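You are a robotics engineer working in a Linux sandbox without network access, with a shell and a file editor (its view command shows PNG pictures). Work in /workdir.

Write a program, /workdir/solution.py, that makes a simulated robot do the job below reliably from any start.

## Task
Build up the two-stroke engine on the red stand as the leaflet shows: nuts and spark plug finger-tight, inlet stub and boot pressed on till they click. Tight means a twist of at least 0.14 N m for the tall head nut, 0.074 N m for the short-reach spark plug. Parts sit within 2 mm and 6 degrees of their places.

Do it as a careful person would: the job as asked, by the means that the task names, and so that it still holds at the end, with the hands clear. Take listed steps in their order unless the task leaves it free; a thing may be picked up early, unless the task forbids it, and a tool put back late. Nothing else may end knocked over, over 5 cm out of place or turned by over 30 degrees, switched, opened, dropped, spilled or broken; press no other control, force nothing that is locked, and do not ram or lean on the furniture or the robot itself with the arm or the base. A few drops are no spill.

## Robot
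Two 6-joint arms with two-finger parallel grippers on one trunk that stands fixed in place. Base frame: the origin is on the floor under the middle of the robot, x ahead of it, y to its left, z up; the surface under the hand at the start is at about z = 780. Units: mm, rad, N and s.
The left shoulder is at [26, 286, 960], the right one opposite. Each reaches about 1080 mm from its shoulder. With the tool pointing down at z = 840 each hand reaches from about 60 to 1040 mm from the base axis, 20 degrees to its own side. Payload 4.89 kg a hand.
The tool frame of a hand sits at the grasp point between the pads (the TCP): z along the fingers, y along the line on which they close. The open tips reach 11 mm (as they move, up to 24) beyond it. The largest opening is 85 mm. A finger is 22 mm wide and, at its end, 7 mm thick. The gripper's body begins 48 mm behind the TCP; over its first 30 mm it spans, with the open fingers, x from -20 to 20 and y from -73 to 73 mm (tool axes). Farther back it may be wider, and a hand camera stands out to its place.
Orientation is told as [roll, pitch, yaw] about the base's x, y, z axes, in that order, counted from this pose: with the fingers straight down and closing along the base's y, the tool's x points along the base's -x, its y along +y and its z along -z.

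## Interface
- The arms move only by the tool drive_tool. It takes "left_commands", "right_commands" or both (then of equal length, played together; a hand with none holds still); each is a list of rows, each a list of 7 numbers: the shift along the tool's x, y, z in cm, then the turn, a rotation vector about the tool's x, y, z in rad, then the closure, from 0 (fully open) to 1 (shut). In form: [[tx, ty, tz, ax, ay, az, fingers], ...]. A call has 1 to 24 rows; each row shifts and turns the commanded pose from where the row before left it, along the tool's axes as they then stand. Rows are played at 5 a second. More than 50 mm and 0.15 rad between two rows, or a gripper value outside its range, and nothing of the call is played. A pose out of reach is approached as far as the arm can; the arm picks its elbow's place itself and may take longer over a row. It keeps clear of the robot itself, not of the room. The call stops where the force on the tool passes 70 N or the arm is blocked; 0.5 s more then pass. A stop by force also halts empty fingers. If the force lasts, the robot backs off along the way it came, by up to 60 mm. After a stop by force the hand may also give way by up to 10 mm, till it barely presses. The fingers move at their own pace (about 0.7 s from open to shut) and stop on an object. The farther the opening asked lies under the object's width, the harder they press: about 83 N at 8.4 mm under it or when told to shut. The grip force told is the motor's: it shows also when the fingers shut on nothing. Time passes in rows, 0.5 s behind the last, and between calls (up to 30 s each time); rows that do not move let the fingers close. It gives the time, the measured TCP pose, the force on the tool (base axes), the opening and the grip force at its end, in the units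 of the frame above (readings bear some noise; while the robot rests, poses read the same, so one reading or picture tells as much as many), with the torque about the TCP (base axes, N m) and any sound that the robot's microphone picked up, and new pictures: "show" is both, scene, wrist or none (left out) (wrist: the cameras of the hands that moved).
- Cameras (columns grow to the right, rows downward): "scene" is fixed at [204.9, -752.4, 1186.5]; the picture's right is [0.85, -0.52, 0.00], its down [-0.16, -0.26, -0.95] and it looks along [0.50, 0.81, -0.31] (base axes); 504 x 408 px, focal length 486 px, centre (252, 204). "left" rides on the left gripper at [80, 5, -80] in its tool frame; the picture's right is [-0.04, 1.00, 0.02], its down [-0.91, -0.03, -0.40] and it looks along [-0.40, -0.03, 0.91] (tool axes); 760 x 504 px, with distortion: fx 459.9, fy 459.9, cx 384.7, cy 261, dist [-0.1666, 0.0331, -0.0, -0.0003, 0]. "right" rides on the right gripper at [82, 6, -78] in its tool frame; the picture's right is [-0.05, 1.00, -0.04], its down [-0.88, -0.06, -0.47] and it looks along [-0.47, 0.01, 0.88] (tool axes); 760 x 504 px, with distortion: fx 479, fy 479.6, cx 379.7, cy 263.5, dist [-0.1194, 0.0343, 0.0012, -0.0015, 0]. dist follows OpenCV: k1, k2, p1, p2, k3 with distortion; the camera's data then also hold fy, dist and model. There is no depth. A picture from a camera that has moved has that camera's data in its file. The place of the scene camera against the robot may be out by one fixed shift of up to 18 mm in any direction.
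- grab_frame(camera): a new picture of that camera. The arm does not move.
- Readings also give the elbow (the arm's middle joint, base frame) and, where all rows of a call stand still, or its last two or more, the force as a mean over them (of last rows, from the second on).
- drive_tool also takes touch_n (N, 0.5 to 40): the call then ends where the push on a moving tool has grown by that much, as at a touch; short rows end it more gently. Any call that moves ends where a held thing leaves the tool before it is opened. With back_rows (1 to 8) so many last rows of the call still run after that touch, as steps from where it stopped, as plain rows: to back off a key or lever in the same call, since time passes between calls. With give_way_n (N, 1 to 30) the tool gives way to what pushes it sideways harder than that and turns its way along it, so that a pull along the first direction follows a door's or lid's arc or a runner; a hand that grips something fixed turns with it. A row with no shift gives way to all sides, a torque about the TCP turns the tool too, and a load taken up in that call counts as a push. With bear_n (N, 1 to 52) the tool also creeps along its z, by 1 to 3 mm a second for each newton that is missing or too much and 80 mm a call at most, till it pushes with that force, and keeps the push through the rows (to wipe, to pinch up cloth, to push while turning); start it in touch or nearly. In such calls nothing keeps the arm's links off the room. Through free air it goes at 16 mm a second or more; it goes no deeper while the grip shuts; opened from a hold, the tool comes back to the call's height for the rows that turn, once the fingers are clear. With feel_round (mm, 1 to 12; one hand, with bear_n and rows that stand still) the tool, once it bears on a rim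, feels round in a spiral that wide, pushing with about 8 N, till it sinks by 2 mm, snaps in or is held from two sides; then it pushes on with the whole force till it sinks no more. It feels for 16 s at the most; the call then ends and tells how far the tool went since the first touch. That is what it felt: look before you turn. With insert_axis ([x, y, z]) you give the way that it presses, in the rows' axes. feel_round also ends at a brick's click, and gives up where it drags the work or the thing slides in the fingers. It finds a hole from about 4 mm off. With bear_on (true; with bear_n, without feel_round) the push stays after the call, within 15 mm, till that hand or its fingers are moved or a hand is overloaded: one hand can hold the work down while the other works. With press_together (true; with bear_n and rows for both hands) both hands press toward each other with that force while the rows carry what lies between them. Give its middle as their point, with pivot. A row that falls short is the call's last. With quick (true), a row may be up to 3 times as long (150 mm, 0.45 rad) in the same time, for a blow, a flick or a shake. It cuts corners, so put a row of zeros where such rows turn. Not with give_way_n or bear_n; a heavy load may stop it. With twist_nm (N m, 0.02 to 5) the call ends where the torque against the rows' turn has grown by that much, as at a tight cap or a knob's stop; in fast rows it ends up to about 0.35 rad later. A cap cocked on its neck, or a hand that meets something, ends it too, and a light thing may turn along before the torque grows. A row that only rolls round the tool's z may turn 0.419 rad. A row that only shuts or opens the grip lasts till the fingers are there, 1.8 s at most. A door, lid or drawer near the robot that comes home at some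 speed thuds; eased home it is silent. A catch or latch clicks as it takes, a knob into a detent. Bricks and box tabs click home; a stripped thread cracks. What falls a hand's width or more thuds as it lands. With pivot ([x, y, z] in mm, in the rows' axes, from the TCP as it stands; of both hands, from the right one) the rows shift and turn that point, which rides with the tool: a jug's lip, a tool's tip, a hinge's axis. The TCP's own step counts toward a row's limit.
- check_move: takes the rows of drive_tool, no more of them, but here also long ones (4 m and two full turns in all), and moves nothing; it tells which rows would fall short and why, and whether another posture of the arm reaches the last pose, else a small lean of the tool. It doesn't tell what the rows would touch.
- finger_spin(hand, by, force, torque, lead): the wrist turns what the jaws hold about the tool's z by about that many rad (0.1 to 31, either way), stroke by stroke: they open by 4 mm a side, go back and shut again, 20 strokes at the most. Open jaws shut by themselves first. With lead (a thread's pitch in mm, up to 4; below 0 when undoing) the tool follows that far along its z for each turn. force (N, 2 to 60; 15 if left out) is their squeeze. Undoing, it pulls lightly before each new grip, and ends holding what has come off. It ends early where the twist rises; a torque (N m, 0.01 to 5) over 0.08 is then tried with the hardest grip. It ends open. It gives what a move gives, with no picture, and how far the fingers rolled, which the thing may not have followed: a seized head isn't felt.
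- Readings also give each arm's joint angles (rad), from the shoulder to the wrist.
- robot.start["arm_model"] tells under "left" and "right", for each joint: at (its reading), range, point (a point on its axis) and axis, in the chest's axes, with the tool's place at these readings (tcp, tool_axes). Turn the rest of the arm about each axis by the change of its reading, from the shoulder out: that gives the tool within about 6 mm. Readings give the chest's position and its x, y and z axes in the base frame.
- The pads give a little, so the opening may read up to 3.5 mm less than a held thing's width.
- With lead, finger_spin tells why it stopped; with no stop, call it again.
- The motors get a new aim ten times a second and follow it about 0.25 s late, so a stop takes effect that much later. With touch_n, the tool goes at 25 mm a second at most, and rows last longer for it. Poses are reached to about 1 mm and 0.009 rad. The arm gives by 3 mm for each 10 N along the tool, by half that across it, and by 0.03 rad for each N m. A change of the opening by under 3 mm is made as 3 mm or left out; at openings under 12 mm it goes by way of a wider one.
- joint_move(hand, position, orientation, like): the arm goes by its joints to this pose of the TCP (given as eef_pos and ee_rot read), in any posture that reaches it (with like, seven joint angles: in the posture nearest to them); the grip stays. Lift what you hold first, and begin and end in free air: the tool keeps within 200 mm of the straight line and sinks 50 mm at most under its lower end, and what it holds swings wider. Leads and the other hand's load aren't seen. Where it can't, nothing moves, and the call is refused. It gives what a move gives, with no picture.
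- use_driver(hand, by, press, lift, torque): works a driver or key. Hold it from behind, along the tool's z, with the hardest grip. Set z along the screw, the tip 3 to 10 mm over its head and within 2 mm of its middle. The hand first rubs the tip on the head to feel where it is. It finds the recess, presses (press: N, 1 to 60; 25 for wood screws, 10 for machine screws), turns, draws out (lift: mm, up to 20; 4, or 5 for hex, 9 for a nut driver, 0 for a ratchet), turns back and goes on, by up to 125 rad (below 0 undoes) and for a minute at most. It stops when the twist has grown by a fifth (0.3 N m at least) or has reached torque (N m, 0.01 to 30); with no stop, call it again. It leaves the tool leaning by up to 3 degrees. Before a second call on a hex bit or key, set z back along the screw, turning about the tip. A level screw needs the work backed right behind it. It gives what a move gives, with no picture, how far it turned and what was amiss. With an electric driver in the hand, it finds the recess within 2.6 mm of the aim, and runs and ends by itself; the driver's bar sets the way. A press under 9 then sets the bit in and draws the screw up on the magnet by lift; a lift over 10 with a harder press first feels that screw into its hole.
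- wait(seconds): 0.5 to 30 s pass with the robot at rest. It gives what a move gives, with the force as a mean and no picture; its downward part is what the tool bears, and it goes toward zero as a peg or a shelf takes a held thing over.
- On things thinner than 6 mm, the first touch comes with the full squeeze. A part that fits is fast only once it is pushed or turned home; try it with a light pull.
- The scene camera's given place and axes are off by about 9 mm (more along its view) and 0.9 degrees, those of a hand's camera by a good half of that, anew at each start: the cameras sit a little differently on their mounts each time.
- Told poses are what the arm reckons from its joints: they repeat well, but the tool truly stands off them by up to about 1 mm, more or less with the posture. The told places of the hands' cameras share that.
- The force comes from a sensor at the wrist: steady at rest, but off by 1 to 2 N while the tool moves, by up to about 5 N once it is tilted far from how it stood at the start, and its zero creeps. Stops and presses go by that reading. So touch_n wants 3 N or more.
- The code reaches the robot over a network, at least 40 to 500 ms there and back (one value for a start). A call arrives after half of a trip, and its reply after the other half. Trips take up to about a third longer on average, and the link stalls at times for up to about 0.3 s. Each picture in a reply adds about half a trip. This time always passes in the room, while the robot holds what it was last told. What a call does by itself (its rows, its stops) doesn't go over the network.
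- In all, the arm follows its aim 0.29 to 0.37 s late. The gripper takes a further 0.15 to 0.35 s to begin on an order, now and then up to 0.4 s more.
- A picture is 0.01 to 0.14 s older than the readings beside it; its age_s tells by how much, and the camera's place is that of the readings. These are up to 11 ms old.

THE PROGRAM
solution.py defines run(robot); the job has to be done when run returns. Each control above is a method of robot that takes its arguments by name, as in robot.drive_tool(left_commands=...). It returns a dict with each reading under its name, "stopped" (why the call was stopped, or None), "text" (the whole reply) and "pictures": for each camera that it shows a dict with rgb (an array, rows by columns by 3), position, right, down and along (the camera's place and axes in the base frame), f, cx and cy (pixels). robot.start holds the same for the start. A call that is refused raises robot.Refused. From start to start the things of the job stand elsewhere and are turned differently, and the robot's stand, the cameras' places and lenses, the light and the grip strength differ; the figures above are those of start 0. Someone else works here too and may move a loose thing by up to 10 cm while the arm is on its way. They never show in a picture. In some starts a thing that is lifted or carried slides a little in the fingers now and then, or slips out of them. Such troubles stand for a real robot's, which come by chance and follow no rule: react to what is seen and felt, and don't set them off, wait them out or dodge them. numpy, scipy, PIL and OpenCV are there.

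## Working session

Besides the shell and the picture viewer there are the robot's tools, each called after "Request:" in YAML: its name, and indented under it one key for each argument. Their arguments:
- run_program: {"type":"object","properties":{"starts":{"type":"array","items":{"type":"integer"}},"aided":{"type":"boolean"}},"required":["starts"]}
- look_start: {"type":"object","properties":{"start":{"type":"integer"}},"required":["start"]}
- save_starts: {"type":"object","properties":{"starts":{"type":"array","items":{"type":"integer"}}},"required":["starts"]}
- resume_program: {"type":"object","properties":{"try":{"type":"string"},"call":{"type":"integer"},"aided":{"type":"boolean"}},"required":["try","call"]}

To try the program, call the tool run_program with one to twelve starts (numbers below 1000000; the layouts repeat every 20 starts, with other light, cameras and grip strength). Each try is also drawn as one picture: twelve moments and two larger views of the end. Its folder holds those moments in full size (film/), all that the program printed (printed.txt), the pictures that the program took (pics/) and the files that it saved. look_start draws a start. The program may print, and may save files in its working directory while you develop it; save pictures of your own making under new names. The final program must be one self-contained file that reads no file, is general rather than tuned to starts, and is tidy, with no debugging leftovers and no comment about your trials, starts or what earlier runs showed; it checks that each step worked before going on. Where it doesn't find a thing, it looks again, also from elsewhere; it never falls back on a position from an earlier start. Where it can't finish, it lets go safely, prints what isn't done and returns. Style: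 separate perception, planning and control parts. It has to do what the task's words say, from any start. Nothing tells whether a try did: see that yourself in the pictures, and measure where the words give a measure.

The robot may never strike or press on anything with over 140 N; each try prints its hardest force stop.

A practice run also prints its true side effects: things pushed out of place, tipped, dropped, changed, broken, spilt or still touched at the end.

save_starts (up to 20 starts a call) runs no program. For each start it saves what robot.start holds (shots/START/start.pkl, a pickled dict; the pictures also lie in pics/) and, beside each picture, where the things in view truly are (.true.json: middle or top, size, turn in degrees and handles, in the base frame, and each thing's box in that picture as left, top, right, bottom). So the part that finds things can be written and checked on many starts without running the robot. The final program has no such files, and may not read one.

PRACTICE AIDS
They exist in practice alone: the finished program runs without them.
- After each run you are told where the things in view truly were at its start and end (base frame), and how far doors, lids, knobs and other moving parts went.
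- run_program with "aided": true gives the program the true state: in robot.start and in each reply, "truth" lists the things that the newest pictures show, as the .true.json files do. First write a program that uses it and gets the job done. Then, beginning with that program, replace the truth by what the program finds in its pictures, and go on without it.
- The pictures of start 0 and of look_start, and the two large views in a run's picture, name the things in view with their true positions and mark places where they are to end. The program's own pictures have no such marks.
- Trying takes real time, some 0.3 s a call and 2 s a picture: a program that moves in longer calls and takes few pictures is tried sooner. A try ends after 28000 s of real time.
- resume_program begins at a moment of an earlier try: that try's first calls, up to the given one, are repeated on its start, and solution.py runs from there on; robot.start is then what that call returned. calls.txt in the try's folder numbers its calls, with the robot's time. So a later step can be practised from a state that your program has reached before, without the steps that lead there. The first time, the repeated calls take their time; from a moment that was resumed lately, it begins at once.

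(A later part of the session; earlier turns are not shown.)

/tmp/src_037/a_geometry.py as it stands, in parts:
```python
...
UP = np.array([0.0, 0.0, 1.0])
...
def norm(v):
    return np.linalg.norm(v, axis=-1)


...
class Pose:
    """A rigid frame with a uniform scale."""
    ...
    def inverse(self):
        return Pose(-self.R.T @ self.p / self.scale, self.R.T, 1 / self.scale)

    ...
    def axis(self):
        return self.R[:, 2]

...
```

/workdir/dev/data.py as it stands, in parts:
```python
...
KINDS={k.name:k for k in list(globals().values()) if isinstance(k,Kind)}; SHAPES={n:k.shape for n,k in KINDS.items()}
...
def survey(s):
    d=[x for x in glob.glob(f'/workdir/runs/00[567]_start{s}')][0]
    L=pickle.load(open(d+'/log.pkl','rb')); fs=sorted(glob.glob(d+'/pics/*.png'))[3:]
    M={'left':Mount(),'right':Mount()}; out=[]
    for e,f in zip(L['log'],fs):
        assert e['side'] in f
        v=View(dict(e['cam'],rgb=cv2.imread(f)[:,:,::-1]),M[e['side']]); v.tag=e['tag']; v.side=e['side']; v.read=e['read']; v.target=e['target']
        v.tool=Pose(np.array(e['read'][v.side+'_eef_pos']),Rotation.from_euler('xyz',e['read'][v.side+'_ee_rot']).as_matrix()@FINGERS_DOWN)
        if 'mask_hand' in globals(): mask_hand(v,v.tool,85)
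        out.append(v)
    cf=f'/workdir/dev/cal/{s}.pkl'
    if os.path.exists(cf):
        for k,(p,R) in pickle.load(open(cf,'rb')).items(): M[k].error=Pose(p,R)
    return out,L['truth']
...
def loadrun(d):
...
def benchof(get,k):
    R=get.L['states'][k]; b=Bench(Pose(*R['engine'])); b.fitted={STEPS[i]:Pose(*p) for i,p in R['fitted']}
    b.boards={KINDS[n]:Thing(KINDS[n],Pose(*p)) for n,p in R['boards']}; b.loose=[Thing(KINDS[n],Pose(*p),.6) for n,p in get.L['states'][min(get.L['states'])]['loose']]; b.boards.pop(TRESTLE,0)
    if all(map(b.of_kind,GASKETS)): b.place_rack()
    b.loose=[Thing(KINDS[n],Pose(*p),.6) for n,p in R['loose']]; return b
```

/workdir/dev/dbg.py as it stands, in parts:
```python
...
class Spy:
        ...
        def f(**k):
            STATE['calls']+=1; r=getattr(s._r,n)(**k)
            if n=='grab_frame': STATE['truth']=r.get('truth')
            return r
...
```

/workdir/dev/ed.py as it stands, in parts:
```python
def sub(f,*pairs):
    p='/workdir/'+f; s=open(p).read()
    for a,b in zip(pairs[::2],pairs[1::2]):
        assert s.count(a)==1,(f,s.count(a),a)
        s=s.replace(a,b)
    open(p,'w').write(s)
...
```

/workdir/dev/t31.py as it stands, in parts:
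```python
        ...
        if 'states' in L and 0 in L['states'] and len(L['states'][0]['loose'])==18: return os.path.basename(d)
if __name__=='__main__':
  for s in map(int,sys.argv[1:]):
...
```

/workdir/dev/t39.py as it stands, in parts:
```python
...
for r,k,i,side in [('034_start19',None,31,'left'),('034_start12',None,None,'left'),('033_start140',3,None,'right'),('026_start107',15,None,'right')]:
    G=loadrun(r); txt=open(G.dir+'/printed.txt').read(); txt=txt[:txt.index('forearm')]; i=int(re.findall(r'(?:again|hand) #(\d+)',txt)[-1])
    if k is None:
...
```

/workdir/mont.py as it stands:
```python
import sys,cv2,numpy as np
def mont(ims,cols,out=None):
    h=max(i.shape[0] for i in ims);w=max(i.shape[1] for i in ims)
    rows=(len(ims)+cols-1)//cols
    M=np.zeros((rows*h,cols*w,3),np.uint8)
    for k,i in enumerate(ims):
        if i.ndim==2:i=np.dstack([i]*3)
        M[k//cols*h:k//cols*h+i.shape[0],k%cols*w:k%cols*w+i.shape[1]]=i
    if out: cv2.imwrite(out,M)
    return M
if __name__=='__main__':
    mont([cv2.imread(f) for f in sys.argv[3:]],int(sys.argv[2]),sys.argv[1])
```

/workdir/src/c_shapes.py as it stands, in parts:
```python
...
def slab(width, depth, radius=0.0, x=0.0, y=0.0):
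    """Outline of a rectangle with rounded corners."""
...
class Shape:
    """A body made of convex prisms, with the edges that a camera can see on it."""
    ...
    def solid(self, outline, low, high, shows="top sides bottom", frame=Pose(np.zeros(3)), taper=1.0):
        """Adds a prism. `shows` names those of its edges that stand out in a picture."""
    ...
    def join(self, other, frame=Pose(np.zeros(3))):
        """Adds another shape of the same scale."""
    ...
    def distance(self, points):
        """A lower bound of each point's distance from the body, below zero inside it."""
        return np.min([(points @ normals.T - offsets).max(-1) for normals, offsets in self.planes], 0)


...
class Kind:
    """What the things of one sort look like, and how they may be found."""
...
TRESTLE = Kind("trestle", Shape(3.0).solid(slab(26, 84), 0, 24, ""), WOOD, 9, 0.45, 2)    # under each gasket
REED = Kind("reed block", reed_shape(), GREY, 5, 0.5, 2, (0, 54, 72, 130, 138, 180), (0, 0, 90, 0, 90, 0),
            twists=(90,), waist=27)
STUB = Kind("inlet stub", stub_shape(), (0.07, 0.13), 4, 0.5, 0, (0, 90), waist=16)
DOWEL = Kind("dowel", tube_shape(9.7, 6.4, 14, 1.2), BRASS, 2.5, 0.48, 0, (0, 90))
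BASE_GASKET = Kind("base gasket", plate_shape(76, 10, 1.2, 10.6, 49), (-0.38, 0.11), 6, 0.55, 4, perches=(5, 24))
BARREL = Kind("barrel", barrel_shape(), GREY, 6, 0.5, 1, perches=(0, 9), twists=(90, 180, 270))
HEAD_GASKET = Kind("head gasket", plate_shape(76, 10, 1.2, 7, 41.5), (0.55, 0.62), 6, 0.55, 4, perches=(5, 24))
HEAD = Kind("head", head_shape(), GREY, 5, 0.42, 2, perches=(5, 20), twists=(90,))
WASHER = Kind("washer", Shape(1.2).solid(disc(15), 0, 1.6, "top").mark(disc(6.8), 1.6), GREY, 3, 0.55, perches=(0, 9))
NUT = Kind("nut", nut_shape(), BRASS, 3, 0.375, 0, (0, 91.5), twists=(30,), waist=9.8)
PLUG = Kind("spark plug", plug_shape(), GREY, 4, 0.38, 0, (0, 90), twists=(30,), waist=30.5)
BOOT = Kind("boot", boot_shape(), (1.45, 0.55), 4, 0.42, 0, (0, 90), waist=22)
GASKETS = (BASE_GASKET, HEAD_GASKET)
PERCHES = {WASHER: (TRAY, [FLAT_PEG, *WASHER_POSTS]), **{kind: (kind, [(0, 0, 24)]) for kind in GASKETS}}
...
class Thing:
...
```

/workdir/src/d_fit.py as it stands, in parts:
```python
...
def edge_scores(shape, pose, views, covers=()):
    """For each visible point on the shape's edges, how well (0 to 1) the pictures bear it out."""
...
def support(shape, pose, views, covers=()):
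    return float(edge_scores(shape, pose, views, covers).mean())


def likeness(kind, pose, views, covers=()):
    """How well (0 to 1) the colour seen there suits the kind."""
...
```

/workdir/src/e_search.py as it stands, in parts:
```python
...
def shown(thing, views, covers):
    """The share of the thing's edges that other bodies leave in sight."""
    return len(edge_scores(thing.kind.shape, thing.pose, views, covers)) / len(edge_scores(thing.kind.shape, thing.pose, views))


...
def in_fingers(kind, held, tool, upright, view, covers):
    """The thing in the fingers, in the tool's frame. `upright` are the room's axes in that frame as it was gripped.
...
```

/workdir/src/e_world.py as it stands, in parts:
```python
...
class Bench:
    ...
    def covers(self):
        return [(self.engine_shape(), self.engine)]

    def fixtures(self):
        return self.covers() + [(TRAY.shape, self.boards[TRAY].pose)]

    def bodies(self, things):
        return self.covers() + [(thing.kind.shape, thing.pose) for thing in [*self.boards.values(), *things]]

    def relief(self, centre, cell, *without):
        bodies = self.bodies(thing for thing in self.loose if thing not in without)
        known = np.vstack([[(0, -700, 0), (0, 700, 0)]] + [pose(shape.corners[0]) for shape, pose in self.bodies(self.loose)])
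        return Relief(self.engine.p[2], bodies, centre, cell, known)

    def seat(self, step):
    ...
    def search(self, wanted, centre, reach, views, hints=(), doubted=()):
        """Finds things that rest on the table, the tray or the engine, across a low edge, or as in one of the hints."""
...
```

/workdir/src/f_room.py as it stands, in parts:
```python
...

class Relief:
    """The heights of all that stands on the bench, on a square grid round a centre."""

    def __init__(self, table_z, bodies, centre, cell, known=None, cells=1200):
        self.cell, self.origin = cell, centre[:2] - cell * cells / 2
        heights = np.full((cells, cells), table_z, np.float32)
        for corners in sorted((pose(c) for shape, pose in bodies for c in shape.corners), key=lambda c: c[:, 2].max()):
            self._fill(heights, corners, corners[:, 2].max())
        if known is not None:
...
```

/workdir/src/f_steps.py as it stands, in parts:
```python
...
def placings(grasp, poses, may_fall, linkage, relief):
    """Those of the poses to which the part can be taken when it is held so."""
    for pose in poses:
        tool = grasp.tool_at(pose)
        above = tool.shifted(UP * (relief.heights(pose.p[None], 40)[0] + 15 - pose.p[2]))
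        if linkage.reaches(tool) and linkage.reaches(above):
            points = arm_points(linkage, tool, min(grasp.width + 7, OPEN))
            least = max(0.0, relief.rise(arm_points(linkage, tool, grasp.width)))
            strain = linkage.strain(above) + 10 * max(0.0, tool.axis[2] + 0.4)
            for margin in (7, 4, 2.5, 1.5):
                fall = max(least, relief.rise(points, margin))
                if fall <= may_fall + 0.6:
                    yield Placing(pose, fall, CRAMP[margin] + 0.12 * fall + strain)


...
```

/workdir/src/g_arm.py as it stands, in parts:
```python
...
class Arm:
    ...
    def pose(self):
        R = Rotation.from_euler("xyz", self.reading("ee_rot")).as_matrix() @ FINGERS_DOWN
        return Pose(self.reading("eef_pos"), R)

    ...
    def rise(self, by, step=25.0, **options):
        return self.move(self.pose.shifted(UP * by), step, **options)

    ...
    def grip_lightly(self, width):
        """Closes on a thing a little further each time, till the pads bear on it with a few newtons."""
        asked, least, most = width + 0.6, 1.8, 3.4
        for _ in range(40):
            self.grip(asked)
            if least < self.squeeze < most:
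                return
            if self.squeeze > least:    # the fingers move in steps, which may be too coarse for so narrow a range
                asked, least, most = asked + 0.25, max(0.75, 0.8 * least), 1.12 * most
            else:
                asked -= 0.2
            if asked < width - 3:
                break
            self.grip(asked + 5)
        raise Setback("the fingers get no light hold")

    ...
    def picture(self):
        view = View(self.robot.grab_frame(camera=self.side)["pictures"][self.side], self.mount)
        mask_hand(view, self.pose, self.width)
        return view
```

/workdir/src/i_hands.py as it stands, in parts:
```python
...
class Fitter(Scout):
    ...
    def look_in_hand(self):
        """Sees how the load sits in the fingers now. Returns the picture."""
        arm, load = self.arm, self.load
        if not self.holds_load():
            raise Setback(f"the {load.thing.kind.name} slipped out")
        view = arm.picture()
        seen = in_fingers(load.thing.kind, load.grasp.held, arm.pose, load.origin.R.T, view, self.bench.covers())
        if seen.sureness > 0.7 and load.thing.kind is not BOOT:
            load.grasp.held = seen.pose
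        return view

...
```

```bash
cd /workdir/dev; cat > t60.py <<'E'
# close looks of run 039 with truth: features of the found pose
from data import *
import re
TN={REED:'reed',STUB:'rubb',DOWEL:'holl',BASE_GASKET:'gree',BARREL:'finn',HEAD_GASKET:'copp',HEAD:'cyli',WASHER:'head w',NUT:'tall',PLUG:'shor',BOOT:'spar'}
def cases(pat='039*'):
  for d in sorted(glob.glob('/workdir/runs/'+pat)):
    G=loadrun(os.path.basename(d))
    for m in re.finditer(r'search close #(\d+) \w',open(d+'/printed.txt').read()):
        n=int(m[1]); e=G.L['log'][n]; f=[x for x in e['fits'] if x[0]=='search'][0]; kind=KINDS[f[1]]; t=Thing(kind,Pose(*f[2]),f[3])
        ii=[i for i in range(n-2,n+1) if any(x[0]=='search' and np.allclose(x[2][0],f[2][0]) for x in G.L['log'][i]['fits'])]
        T=[x for i in ii for x in G.L['log'][i]['truth'] or [] if x['name'].startswith(TN[kind])]
        b=benchof(G,e['step'])
        T=[x for x in T if not any(s.kind is kind and norm((b.engine@p)(kind.middle)-x['centre'])<9 for s,p in b.fitted.items())]
        near=min(T,key=lambda x:norm(t.middle-x['centre']),default=None)
        b.loose=[x for x in b.loose if x.kind is not kind or any(norm(x.middle-y['centre'])<8 for y in T) and norm(x.middle-t.middle)>9]
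        yield d[-3:],G,ii,b,t,near
if __name__=='__main__':
  rows={True:[],False:[]}; seen=set()
  for name,G,ii,b,t,near in cases():
    err=norm(t.middle-near['centre']) if near else 99; true=err<(14 if t.kind in(REED,NUT) else 6)
    key=(name,t.kind,tuple((t.middle/12).round()))
    if key in seen or (t.sureness>1.15 if true else t.sureness<.72): continue
    seen.add(key); V=[G(i) for i in ii]; cov=b.fixtures(); g=Relief(b.engine.p[2],cov,t.middle,2.0,cells=400)
    per=[edge_scores(t.kind.shape,t.pose,[v],cov) for v in V]
    rows[true].append('%s#%d %s S%.2f raw%.2f like%.2f shown%.2f sunk%.0f float%.0f bur%d tilt%.0f '%(name,ii[-1],t.kind.name[:4],t.sureness,support(t.kind.shape,t.pose,V,cov)/t.kind.sure,likeness(t.kind,t.pose,V,cov),shown(t,V,cov),g.rise(t.skin,-8),g.rise(t.skin,4),any(s.distance(p.inverse()(t.middle))<-.5 for s,p in cov),np.degrees(t.pose.tilt))+' '.join('%.2f'%(p.mean()/t.kind.sure) for p in per))
  for k in rows: print(k); print('\n'.join(rows[k]))
E
python3 t60.py; sed -n '/^class Shape/,/^def /p' ../src/c_shapes.py | head -120
```

```text
True
240#172 head S1.14 raw1.19 like0.96 shown1.00 sunk-11 float-11 bur0 tilt10 1.19 1.20 1.10
240#269 wash S0.87 raw0.93 like0.93 shown1.00 sunk0 float9 bur0 tilt51 0.69 0.95 0.94
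243#46 dowe S1.08 raw1.09 like0.99 shown1.00 sunk-4 float0 bur0 tilt90 1.22 1.05 0.86
243#146 wash S0.54 raw0.96 like0.95 shown0.91 sunk1 float10 bur1 tilt67 0.89 0.87 0.86
243#237 nut S0.83 raw0.86 like0.97 shown0.83 sunk-11 float14 bur0 tilt0 0.91 0.99 0.62
244#191 nut S0.57 raw0.68 like0.97 shown1.00 sunk-4 float2 bur0 tilt114 0.74 0.51 0.74
245#142 wash S1.15 raw1.15 like1.00 shown1.00 sunk0 float0 bur0 tilt0 0.91 1.12 1.13
245#172 wash S1.15 raw1.14 like1.00 shown0.98 sunk0 float9 bur0 tilt0 0.95 1.17 1.01
247#36 reed S1.12 raw1.13 like1.00 shown1.00 sunk0 float23 bur0 tilt54 1.13 1.07 1.10
247#181 wash S1.14 raw1.14 like1.00 shown1.00 sunk0 float0 bur0 tilt0 0.89 1.11 1.13
247#224 wash S1.09 raw1.09 like1.00 shown1.00 sunk-0 float-0 bur0 tilt0 0.80 1.15 1.06
250#34 reed S1.01 raw1.07 like0.94 shown1.00 sunk1 float11 bur0 tilt54 1.11 1.30 0.72
250#72 dowe S0.83 raw0.83 like1.00 shown0.93 sunk0 float26 bur0 tilt90 0.37 1.35 0.54
250#96 dowe S0.91 raw0.91 like1.00 shown0.93 sunk-0 float26 bur0 tilt90 0.69 1.28 0.56
254#45 dowe S0.96 raw0.95 like1.00 shown0.96 sunk-0 float11 bur0 tilt90 1.00 0.83 0.85
257#33 reed S0.83 raw1.19 like1.00 shown1.00 sunk16 float16 bur0 tilt37 1.10 1.24 1.13
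False
243#153 wash S1.03 raw1.21 like0.86 shown1.00 sunk1 float1 bur0 tilt0 1.15 0.99 1.17
243#254 nut S0.77 raw0.80 like0.97 shown1.00 sunk-22 float3 bur0 tilt0 0.87 0.87 0.61
243#266 spar S1.38 raw1.42 like0.97 shown1.00 sunk0 float0 bur0 tilt90 1.34 1.44 1.39
244#108 wash S1.03 raw1.20 like1.00 shown0.91 sunk-2 float15 bur0 tilt74 0.54 1.56 1.11
244#112 wash S1.06 raw1.06 like1.00 shown0.93 sunk-2 float14 bur0 tilt75 0.42 1.55 0.63
244#119 wash S1.06 raw1.38 like0.99 shown0.51 sunk-42 float91 bur0 tilt70 1.41 0.00 0.93
244#126 wash S0.76 raw0.90 like1.00 shown0.95 sunk-13 float3 bur0 tilt52 0.35 0.79 1.39
244#136 wash S0.90 raw0.90 like1.00 shown1.00 sunk-2 float1 bur0 tilt1 0.99 0.66 0.83
244#139 wash S0.90 raw1.06 like1.00 shown1.00 sunk-21 float-4 bur0 tilt73 0.70 1.52 0.31
244#146 wash S0.75 raw1.26 like1.00 shown0.89 sunk3 float3 bur0 tilt93 1.16 0.87 1.06
245#278 boot S1.81 raw1.89 like0.96 shown1.00 sunk0 float1 bur0 tilt90 1.53 2.00 1.77
247#296 spar S1.46 raw1.46 like1.00 shown1.00 sunk-0 float-0 bur0 tilt90 1.40 1.37 1.52
250#79 dowe S0.73 raw0.73 like0.99 shown1.00 sunk0 float0 bur0 tilt90 0.44 0.99 0.61
250#82 dowe S0.92 raw1.03 like0.99 shown0.50 sunk0 float28 bur0 tilt90 0.56 0.04 1.39
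251#59 inle S1.16 raw1.16 like1.00 shown1.00 sunk-1 float-1 bur0 tilt177 1.08 1.10 1.18
251#297 boot S1.70 raw1.77 like0.96 shown1.00 sunk-1 float-1 bur0 tilt90 1.68 1.35 2.03
257#97 inle S0.78 raw0.78 like1.00 shown0.81 sunk0 float27 bur0 tilt87 0.54 0.47 1.13
257#125 dowe S0.88 raw0.89 like1.00 shown1.00 sunk-2 float1 bur0 tilt108 0.73 0.96 0.82
257#140 dowe S0.75 raw0.75 like1.00 shown0.92 sunk2 float2 bur0 tilt88 0.75 0.79 0.58
257#150 dowe S0.81 raw0.81 like1.00 shown0.95 sunk1 float1 bur0 tilt86 0.90 0.81 0.59
257#283 boot S1.70 raw1.71 like0.99 shown1.00 sunk-26 float1 bur0 tilt93 1.97 1.39 1.48
class Shape:
    """A body made of convex prisms, with the edges that a camera can see on it."""

    def __init__(self, spacing=2.0, detail=50):
        self.spacing, self.detail = spacing, detail
        self.planes, self.corners = [], []
        self.edges = np.zeros((0, 4, 3))        # place, tangent and the two faces' normals
        self.sharp = np.zeros(0, bool)
        self.skin = np.zeros((0, 3))

    def _along(self, a, b):
        count = max(1, int(round(norm(b - a) / self.spacing)))
        return a + np.outer((np.arange(count) + 0.5) / count, b - a)

    def _edge(self, a, b, one, other, sharp):
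        rows = [(p, unit(b - a), one, other) for p in self._along(a, b)]
        self.edges = np.concatenate([self.edges, rows])
        self.sharp = np.r_[self.sharp, [sharp] * len(rows)]

    def solid(self, outline, low, high, shows="top sides bottom", frame=Pose(np.zeros(3)), taper=1.0):
        """Adds a prism. `shows` names those of its edges that stand out in a picture."""
        middle = outline.mean(0)
        foot = frame(np.c_[outline, np.full(len(outline), low)])
        top = frame(np.c_[middle + (outline - middle) * taper, np.full(len(outline), high)])
        walls = unit(np.cross(np.roll(foot, -1, 0) - foot, top - foot))
        normals = np.vstack([walls, frame.axis, -frame.axis])
        self.planes.append((normals, np.sum(normals * np.vstack([foot, top[0], foot[0]]), 1)))
        self.corners.append(np.vstack([foot, top]))
        for i, wall in enumerate(walls):
            j = (i + 1) % len(walls)
            lines = {"top": (top[i], top[j], frame.axis, True),
                     "bottom": (foot[i], foot[j], -frame.axis, True),
                     "sides": (foot[i], top[i], walls[i - 1], wall @ walls[i - 1] < 0.6)}
            for name, (a, b, beside, sharp) in lines.items():
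                self.skin = np.vstack([self.skin, a, self._along(a, b)])
                if name in shows:
                    self._edge(a, b, wall, beside, sharp)
        return self

    def mark(self, outline, z, facing=1, frame=Pose(np.zeros(3))):
        """Adds an outline that lies in a face, such as the rim of a hole."""
        ring = frame(np.c_[outline, np.full(len(outline), z)])
        for a, b in zip(ring, np.roll(ring, -1, 0)):
            self._edge(a, b, facing * frame.axis, facing * frame.axis, True)
        return self

    def join(self, other, frame=Pose(np.zeros(3))):
        """Adds another shape of the same scale."""
        for normals, offsets in other.planes:
            self.planes.append((normals @ frame.R.T, offsets + normals @ frame.R.T @ frame.p))
        self.corners += [frame(corners) for corners in other.corners]
        edges = other.edges @ frame.R.T
        edges[:, 0] += frame.p
        self.edges, self.sharp = np.concatenate([self.edges, edges]), np.r_[self.sharp, other.sharp]
        self.skin = np.vstack([self.skin, frame(other.skin)])
        return self

    def near(self, point, radius):
        """The same body, with only the edges round a point."""
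        part, keep = copy(self), norm(self.edges[:, 0] - point) < radius
        part.edges, part.sharp = self.edges[keep], self.sharp[keep]
        return part

    @cached_property
    def balls(self):
        """The middle and radius of a ball round each prism."""
        middles = np.array([corners.mean(0) for corners in self.corners])
        return middles, np.array([norm(corners - middle).max() for corners, middle in zip(self.corners, middles)])

    def hides(self, points, eye, margin=-0.25):
        """Which points the body covers, seen from eye."""
        hidden = np.zeros(len(points), bool)
        if not len(points):
            return hidden
        sight, centre, (middles, radii) = unit(eye - points), points.mean(0), self.balls
        off_sight = norm(np.cross(middles - centre, unit(eye - centre)))
        for normals, offsets in compress(self.planes, off_sight < radii + norm(points - centre).max()):
            rate = sight @ normals.T
            rate[np.abs(rate) < 1e-9] = 1e-9
            meet = (offsets + margin - points @ normals.T) / rate
            enter = np.where(rate < 0, meet, 0).max(1)
            hidden |= np.maximum(enter, 0) < np.where(rate > 0, meet, np.inf).min(1)
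        return hidden

    def outline_from(self, eye, most=2000):
        """Places and tangents of the edges that are visible from eye."""
        facing = np.einsum("nij,nj->ni", self.edges[:, 2:], eye - self.edges[:, 0]) > 0
        edges = self.edges[np.where(self.sharp, facing.any(1), facing[:, 0] != facing[:, 1])]
        edges = edges[np.linspace(0, len(edges) - 1, min(most, len(edges))).round().astype(int)]
        edges = edges[~self.hides(edges[:, 0], eye)]
        return edges[:, 0], edges[:, 1]

    def distance(self, points):
        """A lower bound of each point's distance from the body, below zero inside it."""
        return np.min([(points @ normals.T - offsets).max(-1) for normals, offsets in self.planes], 0)


STUDS = np.array([(-28.0, -28.0), (28.0, 28.0), (28.0, -28.0), (-28.0, 28.0)])   # dowels go on the first two
INLET = np.array([74.0, 0.0, 80.0])
BOARD_Z, DECK_Z, STUD_TOP_Z = 9.0, 92.0, 190.0
NEST = Pose(np.array([-72.0, 78.5, BOARD_Z]))                # the middle of the floor of the walled nest on the tray
NEST_ROOM, NEST_WALL, NEST_DEPTH = (13.25, 15.75), 6.5, 19.5   # half sizes inside; the low walls' thickness and height
WASHER_POSTS = [(x, -99.8, 18.0) for x in (-84.0, -40.0, 4.0, 48.0)]
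FLAT_PEG = (73.5, 20.0, 18.5)
FACING_FRONT = Pose(np.zeros(3), turn([np.pi / 2, 0, 0]))


def crankcase_shape():
```

```bash
cd /workdir; python3 - <<'E'
import glob,re
rows=[]
for d in sorted(glob.glob('runs/0[23][0-9]_*')):
    if int(d[5:8]) not in (26,33,35,37,39): continue
    L=open(d+'/printed.txt').read().split('\n')
    for i,l in enumerate(L):
        m=re.match(r'\s+light w ([\d.]+) asked ([\d.]+) reads ([\d.]+) f ([\d.]+)',l)
        if m:
            plan=[x for x in L[:i] if 'plan' in x][-1]; first=[x for x in L if x.startswith('STEP 4')][0]; z0=[x for x in L[L.index(first):] if 'plan' in x][0]
            z=lambda s:float(re.search(r'\[(.*?)\]',s)[1].split()[2])
            if abs(z(plan)-z(z0))>2: continue
            out=''
            for x in L[i+1:i+14]:
                h=re.search(r'hand #\d+ ([\d.]+).*/(\d+)',x)
                if h: out+=' h%s/%s'%(h[1][1:],h[2])
                if 'FORCED' in x: out+=' F'; break
                if 'slipped' in x or 'left the tool' in x: out+=' SLIP'; break
                if 'lower aim' in x: out+=' ok'; break
            rows.append((float(m[4]),d[14:],out))
print('; '.join('%.1f %s%s'%r for r in sorted(rows)))
E
grep -h "levels" runs/03[579]*/printed.txt | awk 'NF>7' | cut -c12-200 | head -12
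```

```text
1.0 229 h.64/1 h.67/1 ok; 1.0 232 SLIP; 1.0 251 SLIP; 1.1 254 h.71/1 F; 1.5 143 h.75/1 F; 1.6 150 h.65/1 h.63/1 ok; 1.7 107 h.71/2 h.80/2 ok; 1.9 119 h.70/2 h.70/2 ok; 1.9 204 h.76/3 h.83/2 ok; 1.9 211 h.82/2 h.70/2 ok; 2.0 146 h.70/1 F; 2.1 114 h.70/2 h.74/3 ok; 2.1 140 h.67/2 h.75/2 ok; 2.1 158 h.70/1 h.73/2 ok; 2.1 240 h.73/2 F; 2.2 240 SLIP; 2.3 228 h.74/3 h.71/3 ok; 2.4 116 h.73/3 h.70/3 ok; 2.6 250 h.72/3 h.72/3 ok; 2.7 215 h.69/3 h.66/2 ok; 2.7 227 h.72/3 h.77/3 ok; 2.8 145 h.66/2 h.72/3 ok; 3.0 142 h.52/4 h.54/3 ok; 3.0 218 h.75/3 h.72/2 ok; 3.0 239 h.75/3 h.68/3 ok; 3.0 247 h.64/3 h.63/3 ok; 3.1 155 h.70/4 F; 3.1 233 h.75/4 h.71/4 ok; 3.1 236 h.45/4 h.53/4 ok; 3.2 209 h.74/3 h.59/3 ok; 3.2 217 h.56/3 h.57/4 ok; 3.2 230 h.70/4 h.72/4 ok; 3.2 244 h.62/4 h.63/4 ok; 3.3 142 h.52/3 F; 3.3 222 h.47/3 h.49/4 ok; 3.3 226 h.62/4 h.60/4 ok; 3.3 255 h.51/3 F; 3.4 144 h.49/4 h.47/4 ok; 3.5 117 h.60/3 h.72/4 ok; 3.5 251 h.72/3 h.63/3 ok; 3.7 232 h.69/4 h.65/4 ok; 3.7 243 h.69/4 h.68/4 ok; 3.8 221 h.50/4 h.52/4 ok; 3.8 258 h.74/4 h.80/3 ok; 3.9 148 h.61/5 h.60/4 ok; 3.9 151 h.52/3 h.51/4 ok; 3.9 205 h.24/4 h.25/4 ok; 4.0 141 h.72/4 h.75/4 ok; 4.2 245 h.68/4 h.65/5 ok; 4.2 257 h.60/4 h.54/4 ok; 4.3 203 h.65/4 h.68/4 ok; 4.3 248 h.67/4 h.66/4 ok; 4.5 101 h.69/5 h.71/5 ok; 4.7 113 h.71/4 h.70/5 ok; 5.5 214 h.55/4 h.60/4 ok; 6.4 151 SLIP; 6.8 151 SLIP; 7.2 251 h.36/6 SLIP; 7.5 211 SLIP; 7.7 211 h.67/8 SLIP; 33.3 155
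72.5:4.2 72.8:0.9 72.2:7.1 72.4:0.9 72.2:1.1 72.0:7.0 72.3:0.9 72.1:7.7 72.3:1.1 71.9:7.2 72.0:7.6 72.2:0.6 72.0:7.7
72.1:7.0 72.4:0.8 72.0:7.3 72.2:0.9 72.0:7.6 72.3:0.9 72.1:7.8 72.3:0.7 71.9:7.1 72.2:1.4 72.0:7.4 72.0:7.5
72.5:1.7 71.9:4.9 71.7:4.9 72.0:1.0 71.8:4.9 72.0:0.9 71.8:5.4 71.9:5.5
72.5:4.2 72.7:0.7 72.5:0.7 72.1:6.2 72.0:7.1 72.0:6.5 72.3:1.0
72.5:3.8 71.9:6.7 72.0:7.7 72.0:7.4 72.3:0.6 72.1:7.5 71.9:7.1 72.0:7.8 72.0:7.2
```

```bash
cd /workdir; cp -r src /tmp/src_039; sed -n '/^def barrel_shape/,/^def nut_shape/p;/^def tray_shape/,/^@dataclass/p' src/c_shapes.py; cat dev/ed.py; cat dev/t51.py
```

```text
def barrel_shape():
    shape = plate_shape(84, 13, 79, 10.3, 40.4, 1.1, 12).solid(disc(46), 0, 12, "")
    shape.solid(disc(27, 0, 36.8), 42, 53.8, "top sides", FACING_FRONT).mark(disc(20.7, 0, 36.8), 53.8, 1, FACING_FRONT)
    return shape.solid(slab(47, 12.5, 0, 0, 36.8), 50.5, 53.8, frame=FACING_FRONT)


def head_shape():
    shape = Shape().solid(slab(84, 84, 14), 0, 8, "top")
    for x, y in STUDS:
        shape.solid(disc(16.6, x, y), 8, 17.6, "top").mark(disc(7, x, y), 18)
    shape.solid(disc(23), 8, 11.2, "top").mark(disc(14.7), 11.2)
    fins = [(25, x, y) for x in (-29, 29) for y in (-14, -7, 0, 7, 14)]
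    fins += [(29, 0, side * y) for side in (-1, 1) for y in (21, 28, 35, 40.6)]
    for length, x, y in fins:
        shape.solid(slab(length, 2, 0, x, y), 8, 23.6, "top")
    return shape


def reed_shape():
    shape = Shape().solid(slab(40, 46, 5), 25, 29, "top bottom")
    shape.solid(disc(21.7), 29, 40, "top sides").mark(disc(17), 40)
    wedge = np.array([(-2.0, 0.0), (2.0, 0.0), (12.0, 25.0), (-12.0, 25.0)])
    return shape.solid(wedge, -15, 15, frame=FACING_FRONT)


def tube_shape(outer, inner, height, spacing):
    return Shape(spacing).solid(disc(outer), 0, height).mark(disc(inner), height).mark(disc(inner), 0, -1)


def nut_shape():
def tray_shape():
    """The board for the small parts, with its posts, pegs and nests."""
    shape = Shape(3.0, 120).solid(slab(229, 259), 0, BOARD_Z, "top")
    for x, y, top in WASHER_POSTS:
        shape.solid(disc(11, x, y), BOARD_Z, top, "").solid(disc(4.5, x, -51.5), BOARD_Z, 16.5, "")
    for diameter, x, y, top in [(4, -84.5, -2, 15), (4, -40.5, -2, 15), (10, *FLAT_PEG), (18, 0, 78, 14), (24.5, 74, 88, 21.5)]:
        shape.solid(disc(diameter, x, y), BOARD_Z, top, "top")
    for side in (-1, 1):
        shape.solid(slab(NEST_WALL, 39.5, 0, side * 16.5, 0), 0, 26.5, "top", NEST)
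        shape.solid(slab(26.5, NEST_WALL, 0, 0, side * 19), 0, NEST_DEPTH, "top", NEST)
    return shape


def rack_shape():
    """The board for the large parts. The origin is under the base gasket, and x points away from the head gasket."""
    return Shape(3.0, 120).solid(slab(260, 283, 0, -70, 76.5), 0, BOARD_Z, "top")


@dataclass(eq=False)
def sub(f,*pairs):
    p='/workdir/'+f; s=open(p).read()
    for a,b in zip(pairs[::2],pairs[1::2]):
        assert s.count(a)==1,(f,s.count(a),a)
        s=s.replace(a,b)
    open(p,'w').write(s)
def cut(f,a,b,new):
    """replace from the start of a up to (not including) b; b=None: to the end"""
    p='/workdir/'+f; s=open(p).read(); assert s.count(a)==1,(f,s.count(a),a)
    i=s.index(a); j=s.index(b,i+1) if b else len(s)
    open(p,'w').write(s[:i]+new+s[j:])
# planner on small things dropped near the engine; prints infeasible ones in the engine's frame
from data import *
RUNS=['037_start%d'%s for s in (220,221,222,226,227,228,229,230,232,233,236,239)]
rng=np.random.default_rng(int(sys.argv[1])); N=int(os.environ.get('N',2))
ST={0:[(72,90),(54,0)],1:[(0,0),(90,0)],3:[(90,0)],15:[(91.5,0)],16:[(90,0)],17:[(90,0)]}
_ms=makeshifts; _bx=bracing
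def solve(b,st):
    o=''
    for k in range(4):
        for lk in LKS[::-1]:
            t=Planner(b,st,lk).choose()
            if t.thing: break
        if not t.thing: return o+'X'
        if t.to_seat: return o+'s'
        o+=('m' if t.grasp.grip not in GRIPS[t.thing.kind] else 'd')+'%.0f'%t.grasp.cost; t.thing.pose=t.placing.part
    return o+'L'
C=Counter()
for r in RUNS[int(sys.argv[1])::2]:
    G=loadrun(r); LKS=[Linkage(G.L['states'][0]['model'][s],np.array([0,0,960.])) for s in ('left','right')]
    for k,ss in ST.items():
        st=STEPS[k]
        if k not in G.L['states']: continue
        for n in range(N):
            tilt,tw=ss[n%len(ss)]
            def mk():
                b=benchof(G,k); b.loose=[x for x in b.loose if x.kind is not st.kind]; return b
            b=mk(); rest=resting(st.kind,turn_z(rng.uniform(0,7))@turn_y(np.radians(tilt))@turn_z(np.radians(tw)),b.engine.scale); rel=b.relief(b.engine.p,1.)
            while 1:
                p=b.engine.p+rng.uniform(0,1)**1.5*(b.boards[TRAY].pose.p-b.engine.p)+rng.normal(0,60,3)
                h=rel.heights(rest.shifted(p)(st.kind.shape.skin))
                if np.ptp(h)<1 and h[0]<b.engine.p[2]+15: break
            pose=rest.shifted(at_height(p,np.median(h))); b.loose.append(Thing(st.kind,pose)); t0=time.time(); o=solve(b,st)
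            if o=='X':
                b=mk(); tr=b.boards[TRAY]; sh=28*unit((tr.pose.p-b.engine.p)*FLAT)
                for x in [tr]+[x for x in b.loose if x.kind in SMALL_PARTS]: x.pose=x.pose.shifted(sh)
                b.loose.append(Thing(st.kind,pose)); o+='T'+solve(b,st)
            C[re.sub(r'\d','',o)]+=1
            if 'X' in o or 'L' in o or re.search(r'\d\d',o): print(r[10:],st.kind.name[:4],tilt,b.engine.inverse()(pose(st.kind.middle)).round(),'h%.0f'%np.degrees(heading(pose.axis@b.engine.R)),o,'t%.0f'%(time.time()-t0),flush=True)
print(C)
```

```bash
cd /workdir; sed -n '/^def plate_shape/,/^def barrel_shape/p' src/c_shapes.py; cd dev; python3 - <<'E'
from ed import *
sub('src/g_arm.py','asked, least, most = width + 0.6, 1.8, 3.4','asked, least, most = width + 0.6, 1.6, 4.4',
 'max(0.75, 0.8 * least), 1.12 * most','max(0.75, 0.87 * least), min(5.7, 1.1 * most)')
sub('src/c_shapes.py','REED = Kind("reed block"','LEAFLET = Shape(50.0).solid(slab(500, 400, 0, 250, -40), 0, 340, "")     # the room in which it may stand\nREED = Kind("reed block"')
sub('src/e_world.py','''        return Relief(self.engine.p[2], bodies, centre, cell, known)
''','''        behind = max(190, known[:, 0].max() + 95 - self.engine.p[0])
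        return Relief(self.engine.p[2], [*bodies, (LEAFLET, Pose(self.engine.p + (behind, 0, 0)))], centre, cell, known)
''')
sub('src/f_steps.py','''            strain = linkage.strain(above) + 10 * max(0.0, tool.axis[2] + 0.4)
''','''            blind = relief.rise(above(np.linspace(CAMERA, grasp.held(UP * 5), 40)), 4) > 0
            strain = linkage.strain(above) + 10 * max(0.0, tool.axis[2] + 0.4) + 1.5 * blind
''')
sub('src/f_room.py','''class Relief:''','''CAMERA = (81.0, 5.0, -79.0)     # roughly, in the tool's frame


class Relief:''')
sub('src/i_hands.py','''        view = arm.picture()
        seen = in_fingers(load.thing.kind, load.grasp.held, arm.pose, load.origin.R.T, view, self.bench.covers())
        if seen.sureness > 0.7 and load.thing.kind is not BOOT:
            load.grasp.held = seen.pose
''','''        kind, view, covers = load.thing.kind, arm.picture(), self.bench.covers()
        if kind is not BOOT and shown(Thing(kind, arm.pose @ load.grasp.held), [view], covers) > 0.6:
            seen = in_fingers(kind, load.grasp.held, arm.pose, load.origin.R.T, view, covers)
            if seen.sureness > 0.7:
                load.grasp.held = seen.pose
''')
E
cat t31.py | head -30; python3 - <<'E'
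from data import *
for d in sorted(glob.glob('/workdir/runs/03[579]*')):
    try: G=loadrun(os.path.basename(d)); b=benchof(G,0)
    except Exception: continue
    k=np.vstack([p(s.corners[0]) for s,p in b.bodies(b.loose)]); m=np.abs(k[:,1]-b.engine.p[1]+40)<200
    print('%d:%d/%d'%(int(d[-3:])%20,k[:,0].max()+95-b.engine.p[0],k[m,0].max()+95-b.engine.p[0]),end=' ')
E
```

```text
def plate_shape(side, radius, height, hole, bore, bevel=0.0, bottom=0.0):
    shape = Shape().solid(slab(side, side, radius), bottom, height - bevel, "top").mark(disc(bore), height)
    for x, y in STUDS:
        shape.mark(disc(hole, x, y), height)
    return shape


def barrel_shape():
# planner over all steps from the state that the latest run of each layout surveyed
from data import *
import re as _re
def latest(s):
    ds=[d for d in sorted(glob.glob('/workdir/runs/0[2-9]*_start*')) if int(d.split('start')[1])%20==s and os.path.exists(d+'/log.pkl')]
    for d in ds[::-1]:
        L=pickle.load(open(d+'/log.pkl','rb'))
        if 'states' in L and 0 in L['states'] and len(L['states'][0]['loose'])==18: return os.path.basename(d)
if __name__=='__main__':
  for s in map(int,sys.argv[1:]):
    d=latest(s)
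    if not d: print(s,'no run'); continue
    G=loadrun(d); b=benchof(G,0); t0=time.time(); o=[]
    LK={k:Linkage(G.L['states'][0]['model'][k],np.array([0,0,960.])) for k in ('left','right')}
    for st in STEPS:
        lk=LK['right' if st.kind in SMALL_PARTS else 'left']
        for k in range(4):
            t=Planner(b,st,lk).choose()
            if t.to_seat: break
            t.thing.pose=t.placing.part; g=t.grasp.grip; o.append('(%s %.1f/%.1f a%.1f%s)'%(t.thing.kind.name[:2],t.cost,t.grasp.cost,g.angle,'E'*g.endwise))
        if st.kind in PRESSES and not Planner(b,st,lk).pressing(): o.append("nopress:"+st.kind.name[:6])
        b.fitted[st]=Pose(np.array(st.seat,float))
        if t.thing: b.loose.remove(t.thing); g=t.grasp
        if t.cost>3 or (st.kind.radius>40 and g.grip.angle): o.append(st.kind.name[:6]+('[%.1f/%.1f f%.0f a%.2f]'%(t.cost,g.cost,t.placing.fall,g.grip.angle) if t.thing else '[NONE]'))
    print(s,d,' '.join(o),'t %.0f'%(time.time()-t0),flush=True)
3:241/208 4:294/252 5:264/234 7:236/212 9:216/215 10:257/198 11:266/212 14:180/180 15:198/180 17:259/207 18:268/215 0:229/213 1:202/202 2:280/263 6:238/198 7:236/212 8:275/216 9:215/214 10:257/198 12:228/228 13:222/194 16:209/198 19:232/232 0:228/212 3:241/209 4:295/252 5:264/235 7:236/213 8:276/216 10:257/198 11:266/212 14:180/180 15:198/180 17:260/208 18:267/215 
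```

```bash
cd /workdir/dev; python3 - <<'E'
from ed import *
sub('src/e_world.py','''        behind = max(190, known[:, 0].max() + 95 - self.engine.p[0])
        return Relief(self.engine.p[2], [*bodies, (LEAFLET, Pose(self.engine.p + (behind, 0, 0)))], centre, cell, known)
''','''        ahead, aside, _ = (known - self.engine.p).T
        behind = Pose(self.engine.p + (max(185, ahead[np.abs(aside + 40) < 200].max() + 95), -40, 0))
        return Relief(self.engine.p[2], [*bodies, (LEAFLET_ROOM, behind)], centre, cell, known)
''')
sub('src/c_shapes.py','LEAFLET = Shape(50.0).solid(slab(500, 400, 0, 250, -40), 0, 340, "")     # the room in which it may stand\n','',
 'GASKETS = (BASE','LEAFLET_ROOM = Shape(50.0).solid(slab(500, 400, 0, 250, 0), 0, 340, "")     # it stands somewhere behind the engine\nGASKETS = (BASE')
E
cat all.sh; ./all.sh t31.py | cut -c1-230
```

```text
#!/bin/bash
export OMP_NUM_THREADS=1 OPENBLAS_NUM_THREADS=1; cd /workdir/dev
python3 $1 0 1 2 3 4 5 6 7 8 9 > /tmp/a 2>&1 &  python3 $1 10 11 12 13 14 15 16 17 18 19 > /tmp/b 2>&1; wait; cat /tmp/a /tmp/b
0 039_start240 dowel[4.5/1.8 f19 a0.00] t 13
1 037_start221 head g[2.4/1.7 f5 a0.25] (nu 4.9/2.1 a-2.1) (bo 4.4/2.1 a-1.6) t 18
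2 037_start222 nut[3.5/3.5 f0 a1.07] (nu 4.9/2.2 a1.6E) (nu 4.3/1.7 a2.1) t 20
3 039_start243 (nu 4.9/2.2 a1.6E) (nu 5.4/2.5 a1.6E) t 18
4 039_start244 (nu 4.8/2.1 a1.6E) (sp 3.1/0.2 a1.1) (bo 4.7/2.5 a2.1) t 23
5 039_start245 (nu 4.9/2.2 a-1.6E) t 14
6 037_start226 (nu 4.5/1.8 a1.6E) (nu 4.5/1.9 a1.6E) (bo 4.0/1.9 a1.6) t 22
7 039_start247 (nu 5.3/1.6 a2.1) nut[4.2/4.2 f0 a0.50] (nu 4.7/2.1 a1.6E) boot[5.7/4.8 f0 a1.25] t 23
8 039_start248  t 10
9 037_start229 dowel[NONE] (nu 4.5/2.0 a2.1) (nu 4.8/2.1 a-1.6E) (nu 4.6/1.9 a1.6E) t 27
10 039_start250 (re 13.4/3.9 a1.8) (re 7.2/4.0 a1.8) (nu 4.8/2.1 a-1.6E) (nu 4.2/1.6 a2.1) t 28
11 039_start251 (re 10.8/3.2 a1.2) reed b[5.3/4.5 f0 a1.00] (nu 5.0/2.3 a2.1) (nu 5.5/2.8 a1.6) t 23
12 037_start232 dowel[4.3/0.5 f29 a0.50] (nu 4.7/2.0 a1.6) (nu 3.7/1.0 a1.6) (bo 4.2/1.9 a1.6) t 19
13 037_start233 head g[2.4/1.7 f5 a0.25] nut[3.5/3.5 f0 a1.07] (nu 4.9/2.3 a1.6E) (nu 5.2/2.4 a1.6E) t 17
14 039_start254 head g[2.4/1.8 f5 a-0.25] nut[3.0/3.0 f0 a1.07] (bo 4.2/2.1 a1.6) t 15
15 039_start255 (nu 5.4/2.7 a1.6E) t 14
16 no run
17 039_start257 base g[4.5/0.0 f10 a0.00] barrel[1.6/1.5 f0 a0.30] head g[2.2/1.5 f5 a0.25] head[1.9/1.6 f0 a0.30] nut[3.3/3.3 f0 a1.07] t 11
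18 039_start258 (nu 4.7/2.0 a1.6E) (sp 5.1/3.0 a1.6E) t 16
19 037_start239 dowel[3.1/0.0 f17 a0.50] nut[4.0/4.0 f0 a1.07] t 12
```

```bash
cd /workdir; for d in runs/033* runs/039*; do awk -v n=$(basename $d) '/FORCED DROP (barrel|head \[)|7 head.*slipped/{print n, $0; f=1; c=0} f&&/search|TRUE|: on$/{if(c<2||/TRUE|: on/)print "   " substr($0,1,130); c++} /^STEP/{f=0}' $d/printed.txt; done
```

```text
033_start140   FORCED DROP barrel [ 665.   73. 1052.] engine [-36.  34. 289.]
     search ba73
   barrel: on
033_start140   FORCED DROP head [ 607.   69. 1012.] engine [-42. -22. 247.]
     search he18
     search 
       TRUE [('cyli', [672.0, 168.0, 800.0], [779.0, 820.0])]
033_start143   FORCED DROP head [ 652.   16. 1000.] engine [  0. -34. 242.]
     search he27
     search he7
       TRUE [('cyli', [679.0, 20.0, 963.0], [951.0, 974.0]), ('cyli', [665.0, 288.0, 785.0], [772.0, 797.0])]
033_start146   FORCED DROP barrel [ 509.   29. 1050.] engine [-24.   3. 290.]
     search ba42
     search ba73
   barrel: on
033_start146   FORCED DROP head [ 480.   41. 1011.] engine [-33. -29. 250.]
     search he65
       TRUE [('cyli', [483.0, 106.0, 798.0], [775.0, 820.0])]
033_start150   FORCED DROP barrel [ 708.   86. 1079.] engine [-42.  21. 286.]
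     search ba50
   barrel: on
033_start151   FORCED DROP barrel [ 613.  -23. 1060.] engine [-29.  -1. 289.]
     search ba12
     search ba16
       TRUE [('finn', [619.0, -51.0, 899.0], [861.0, 937.0])]
039_start240   FORCED DROP head [ 614.  156. 1013.] engine [-132.   -5.  247.]
     search #200 he154(601,148,803) he55(596,186,798)
     search close #203 he152(601,148,803)
   head: on
039_start248   FORCED DROP barrel [ 659.  246. 1076.] engine [-208.   94.  284.]
     search #94 ba55(827,318,822)
     search #98 ba31(514,273,816)
       TRUE [('finn', [857.0, 310.0, 814.0], [772.0, 857.0])]
039_start254   FORCED DROP head [ 428.   53. 1023.] engine [-37. -33. 246.]
     search #210 he49(641,206,801) he48(646,199,794)
     search #214 he45(456,56,872) he38(540,500,807)
       TRUE [('cyli', [483.0, 140.0, 807.0], [787.0, 828.0]), ('cyli', [362.0, 275.0, 802.0], [788.0, 817.0])]
039_start255   FORCED DROP head [ 620.   76. 1024.] engine [ -0. -33. 242.]
     search #81 he34(651,90,961) he29(645,86,973)
     search #85 he51(642,113,881) he43(735,588,822)
       TRUE [('cyli', [647.0, 86.0, 976.0], [944.0, 1009.0])]
039_start257   FORCED DROP head [ 789.   54. 1028.] engine [-134.   64.  251.]
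     search #175 he149(741,74,794) he48(703,78,793)
     search close #178 he147(741,74,794)
   head: on
```

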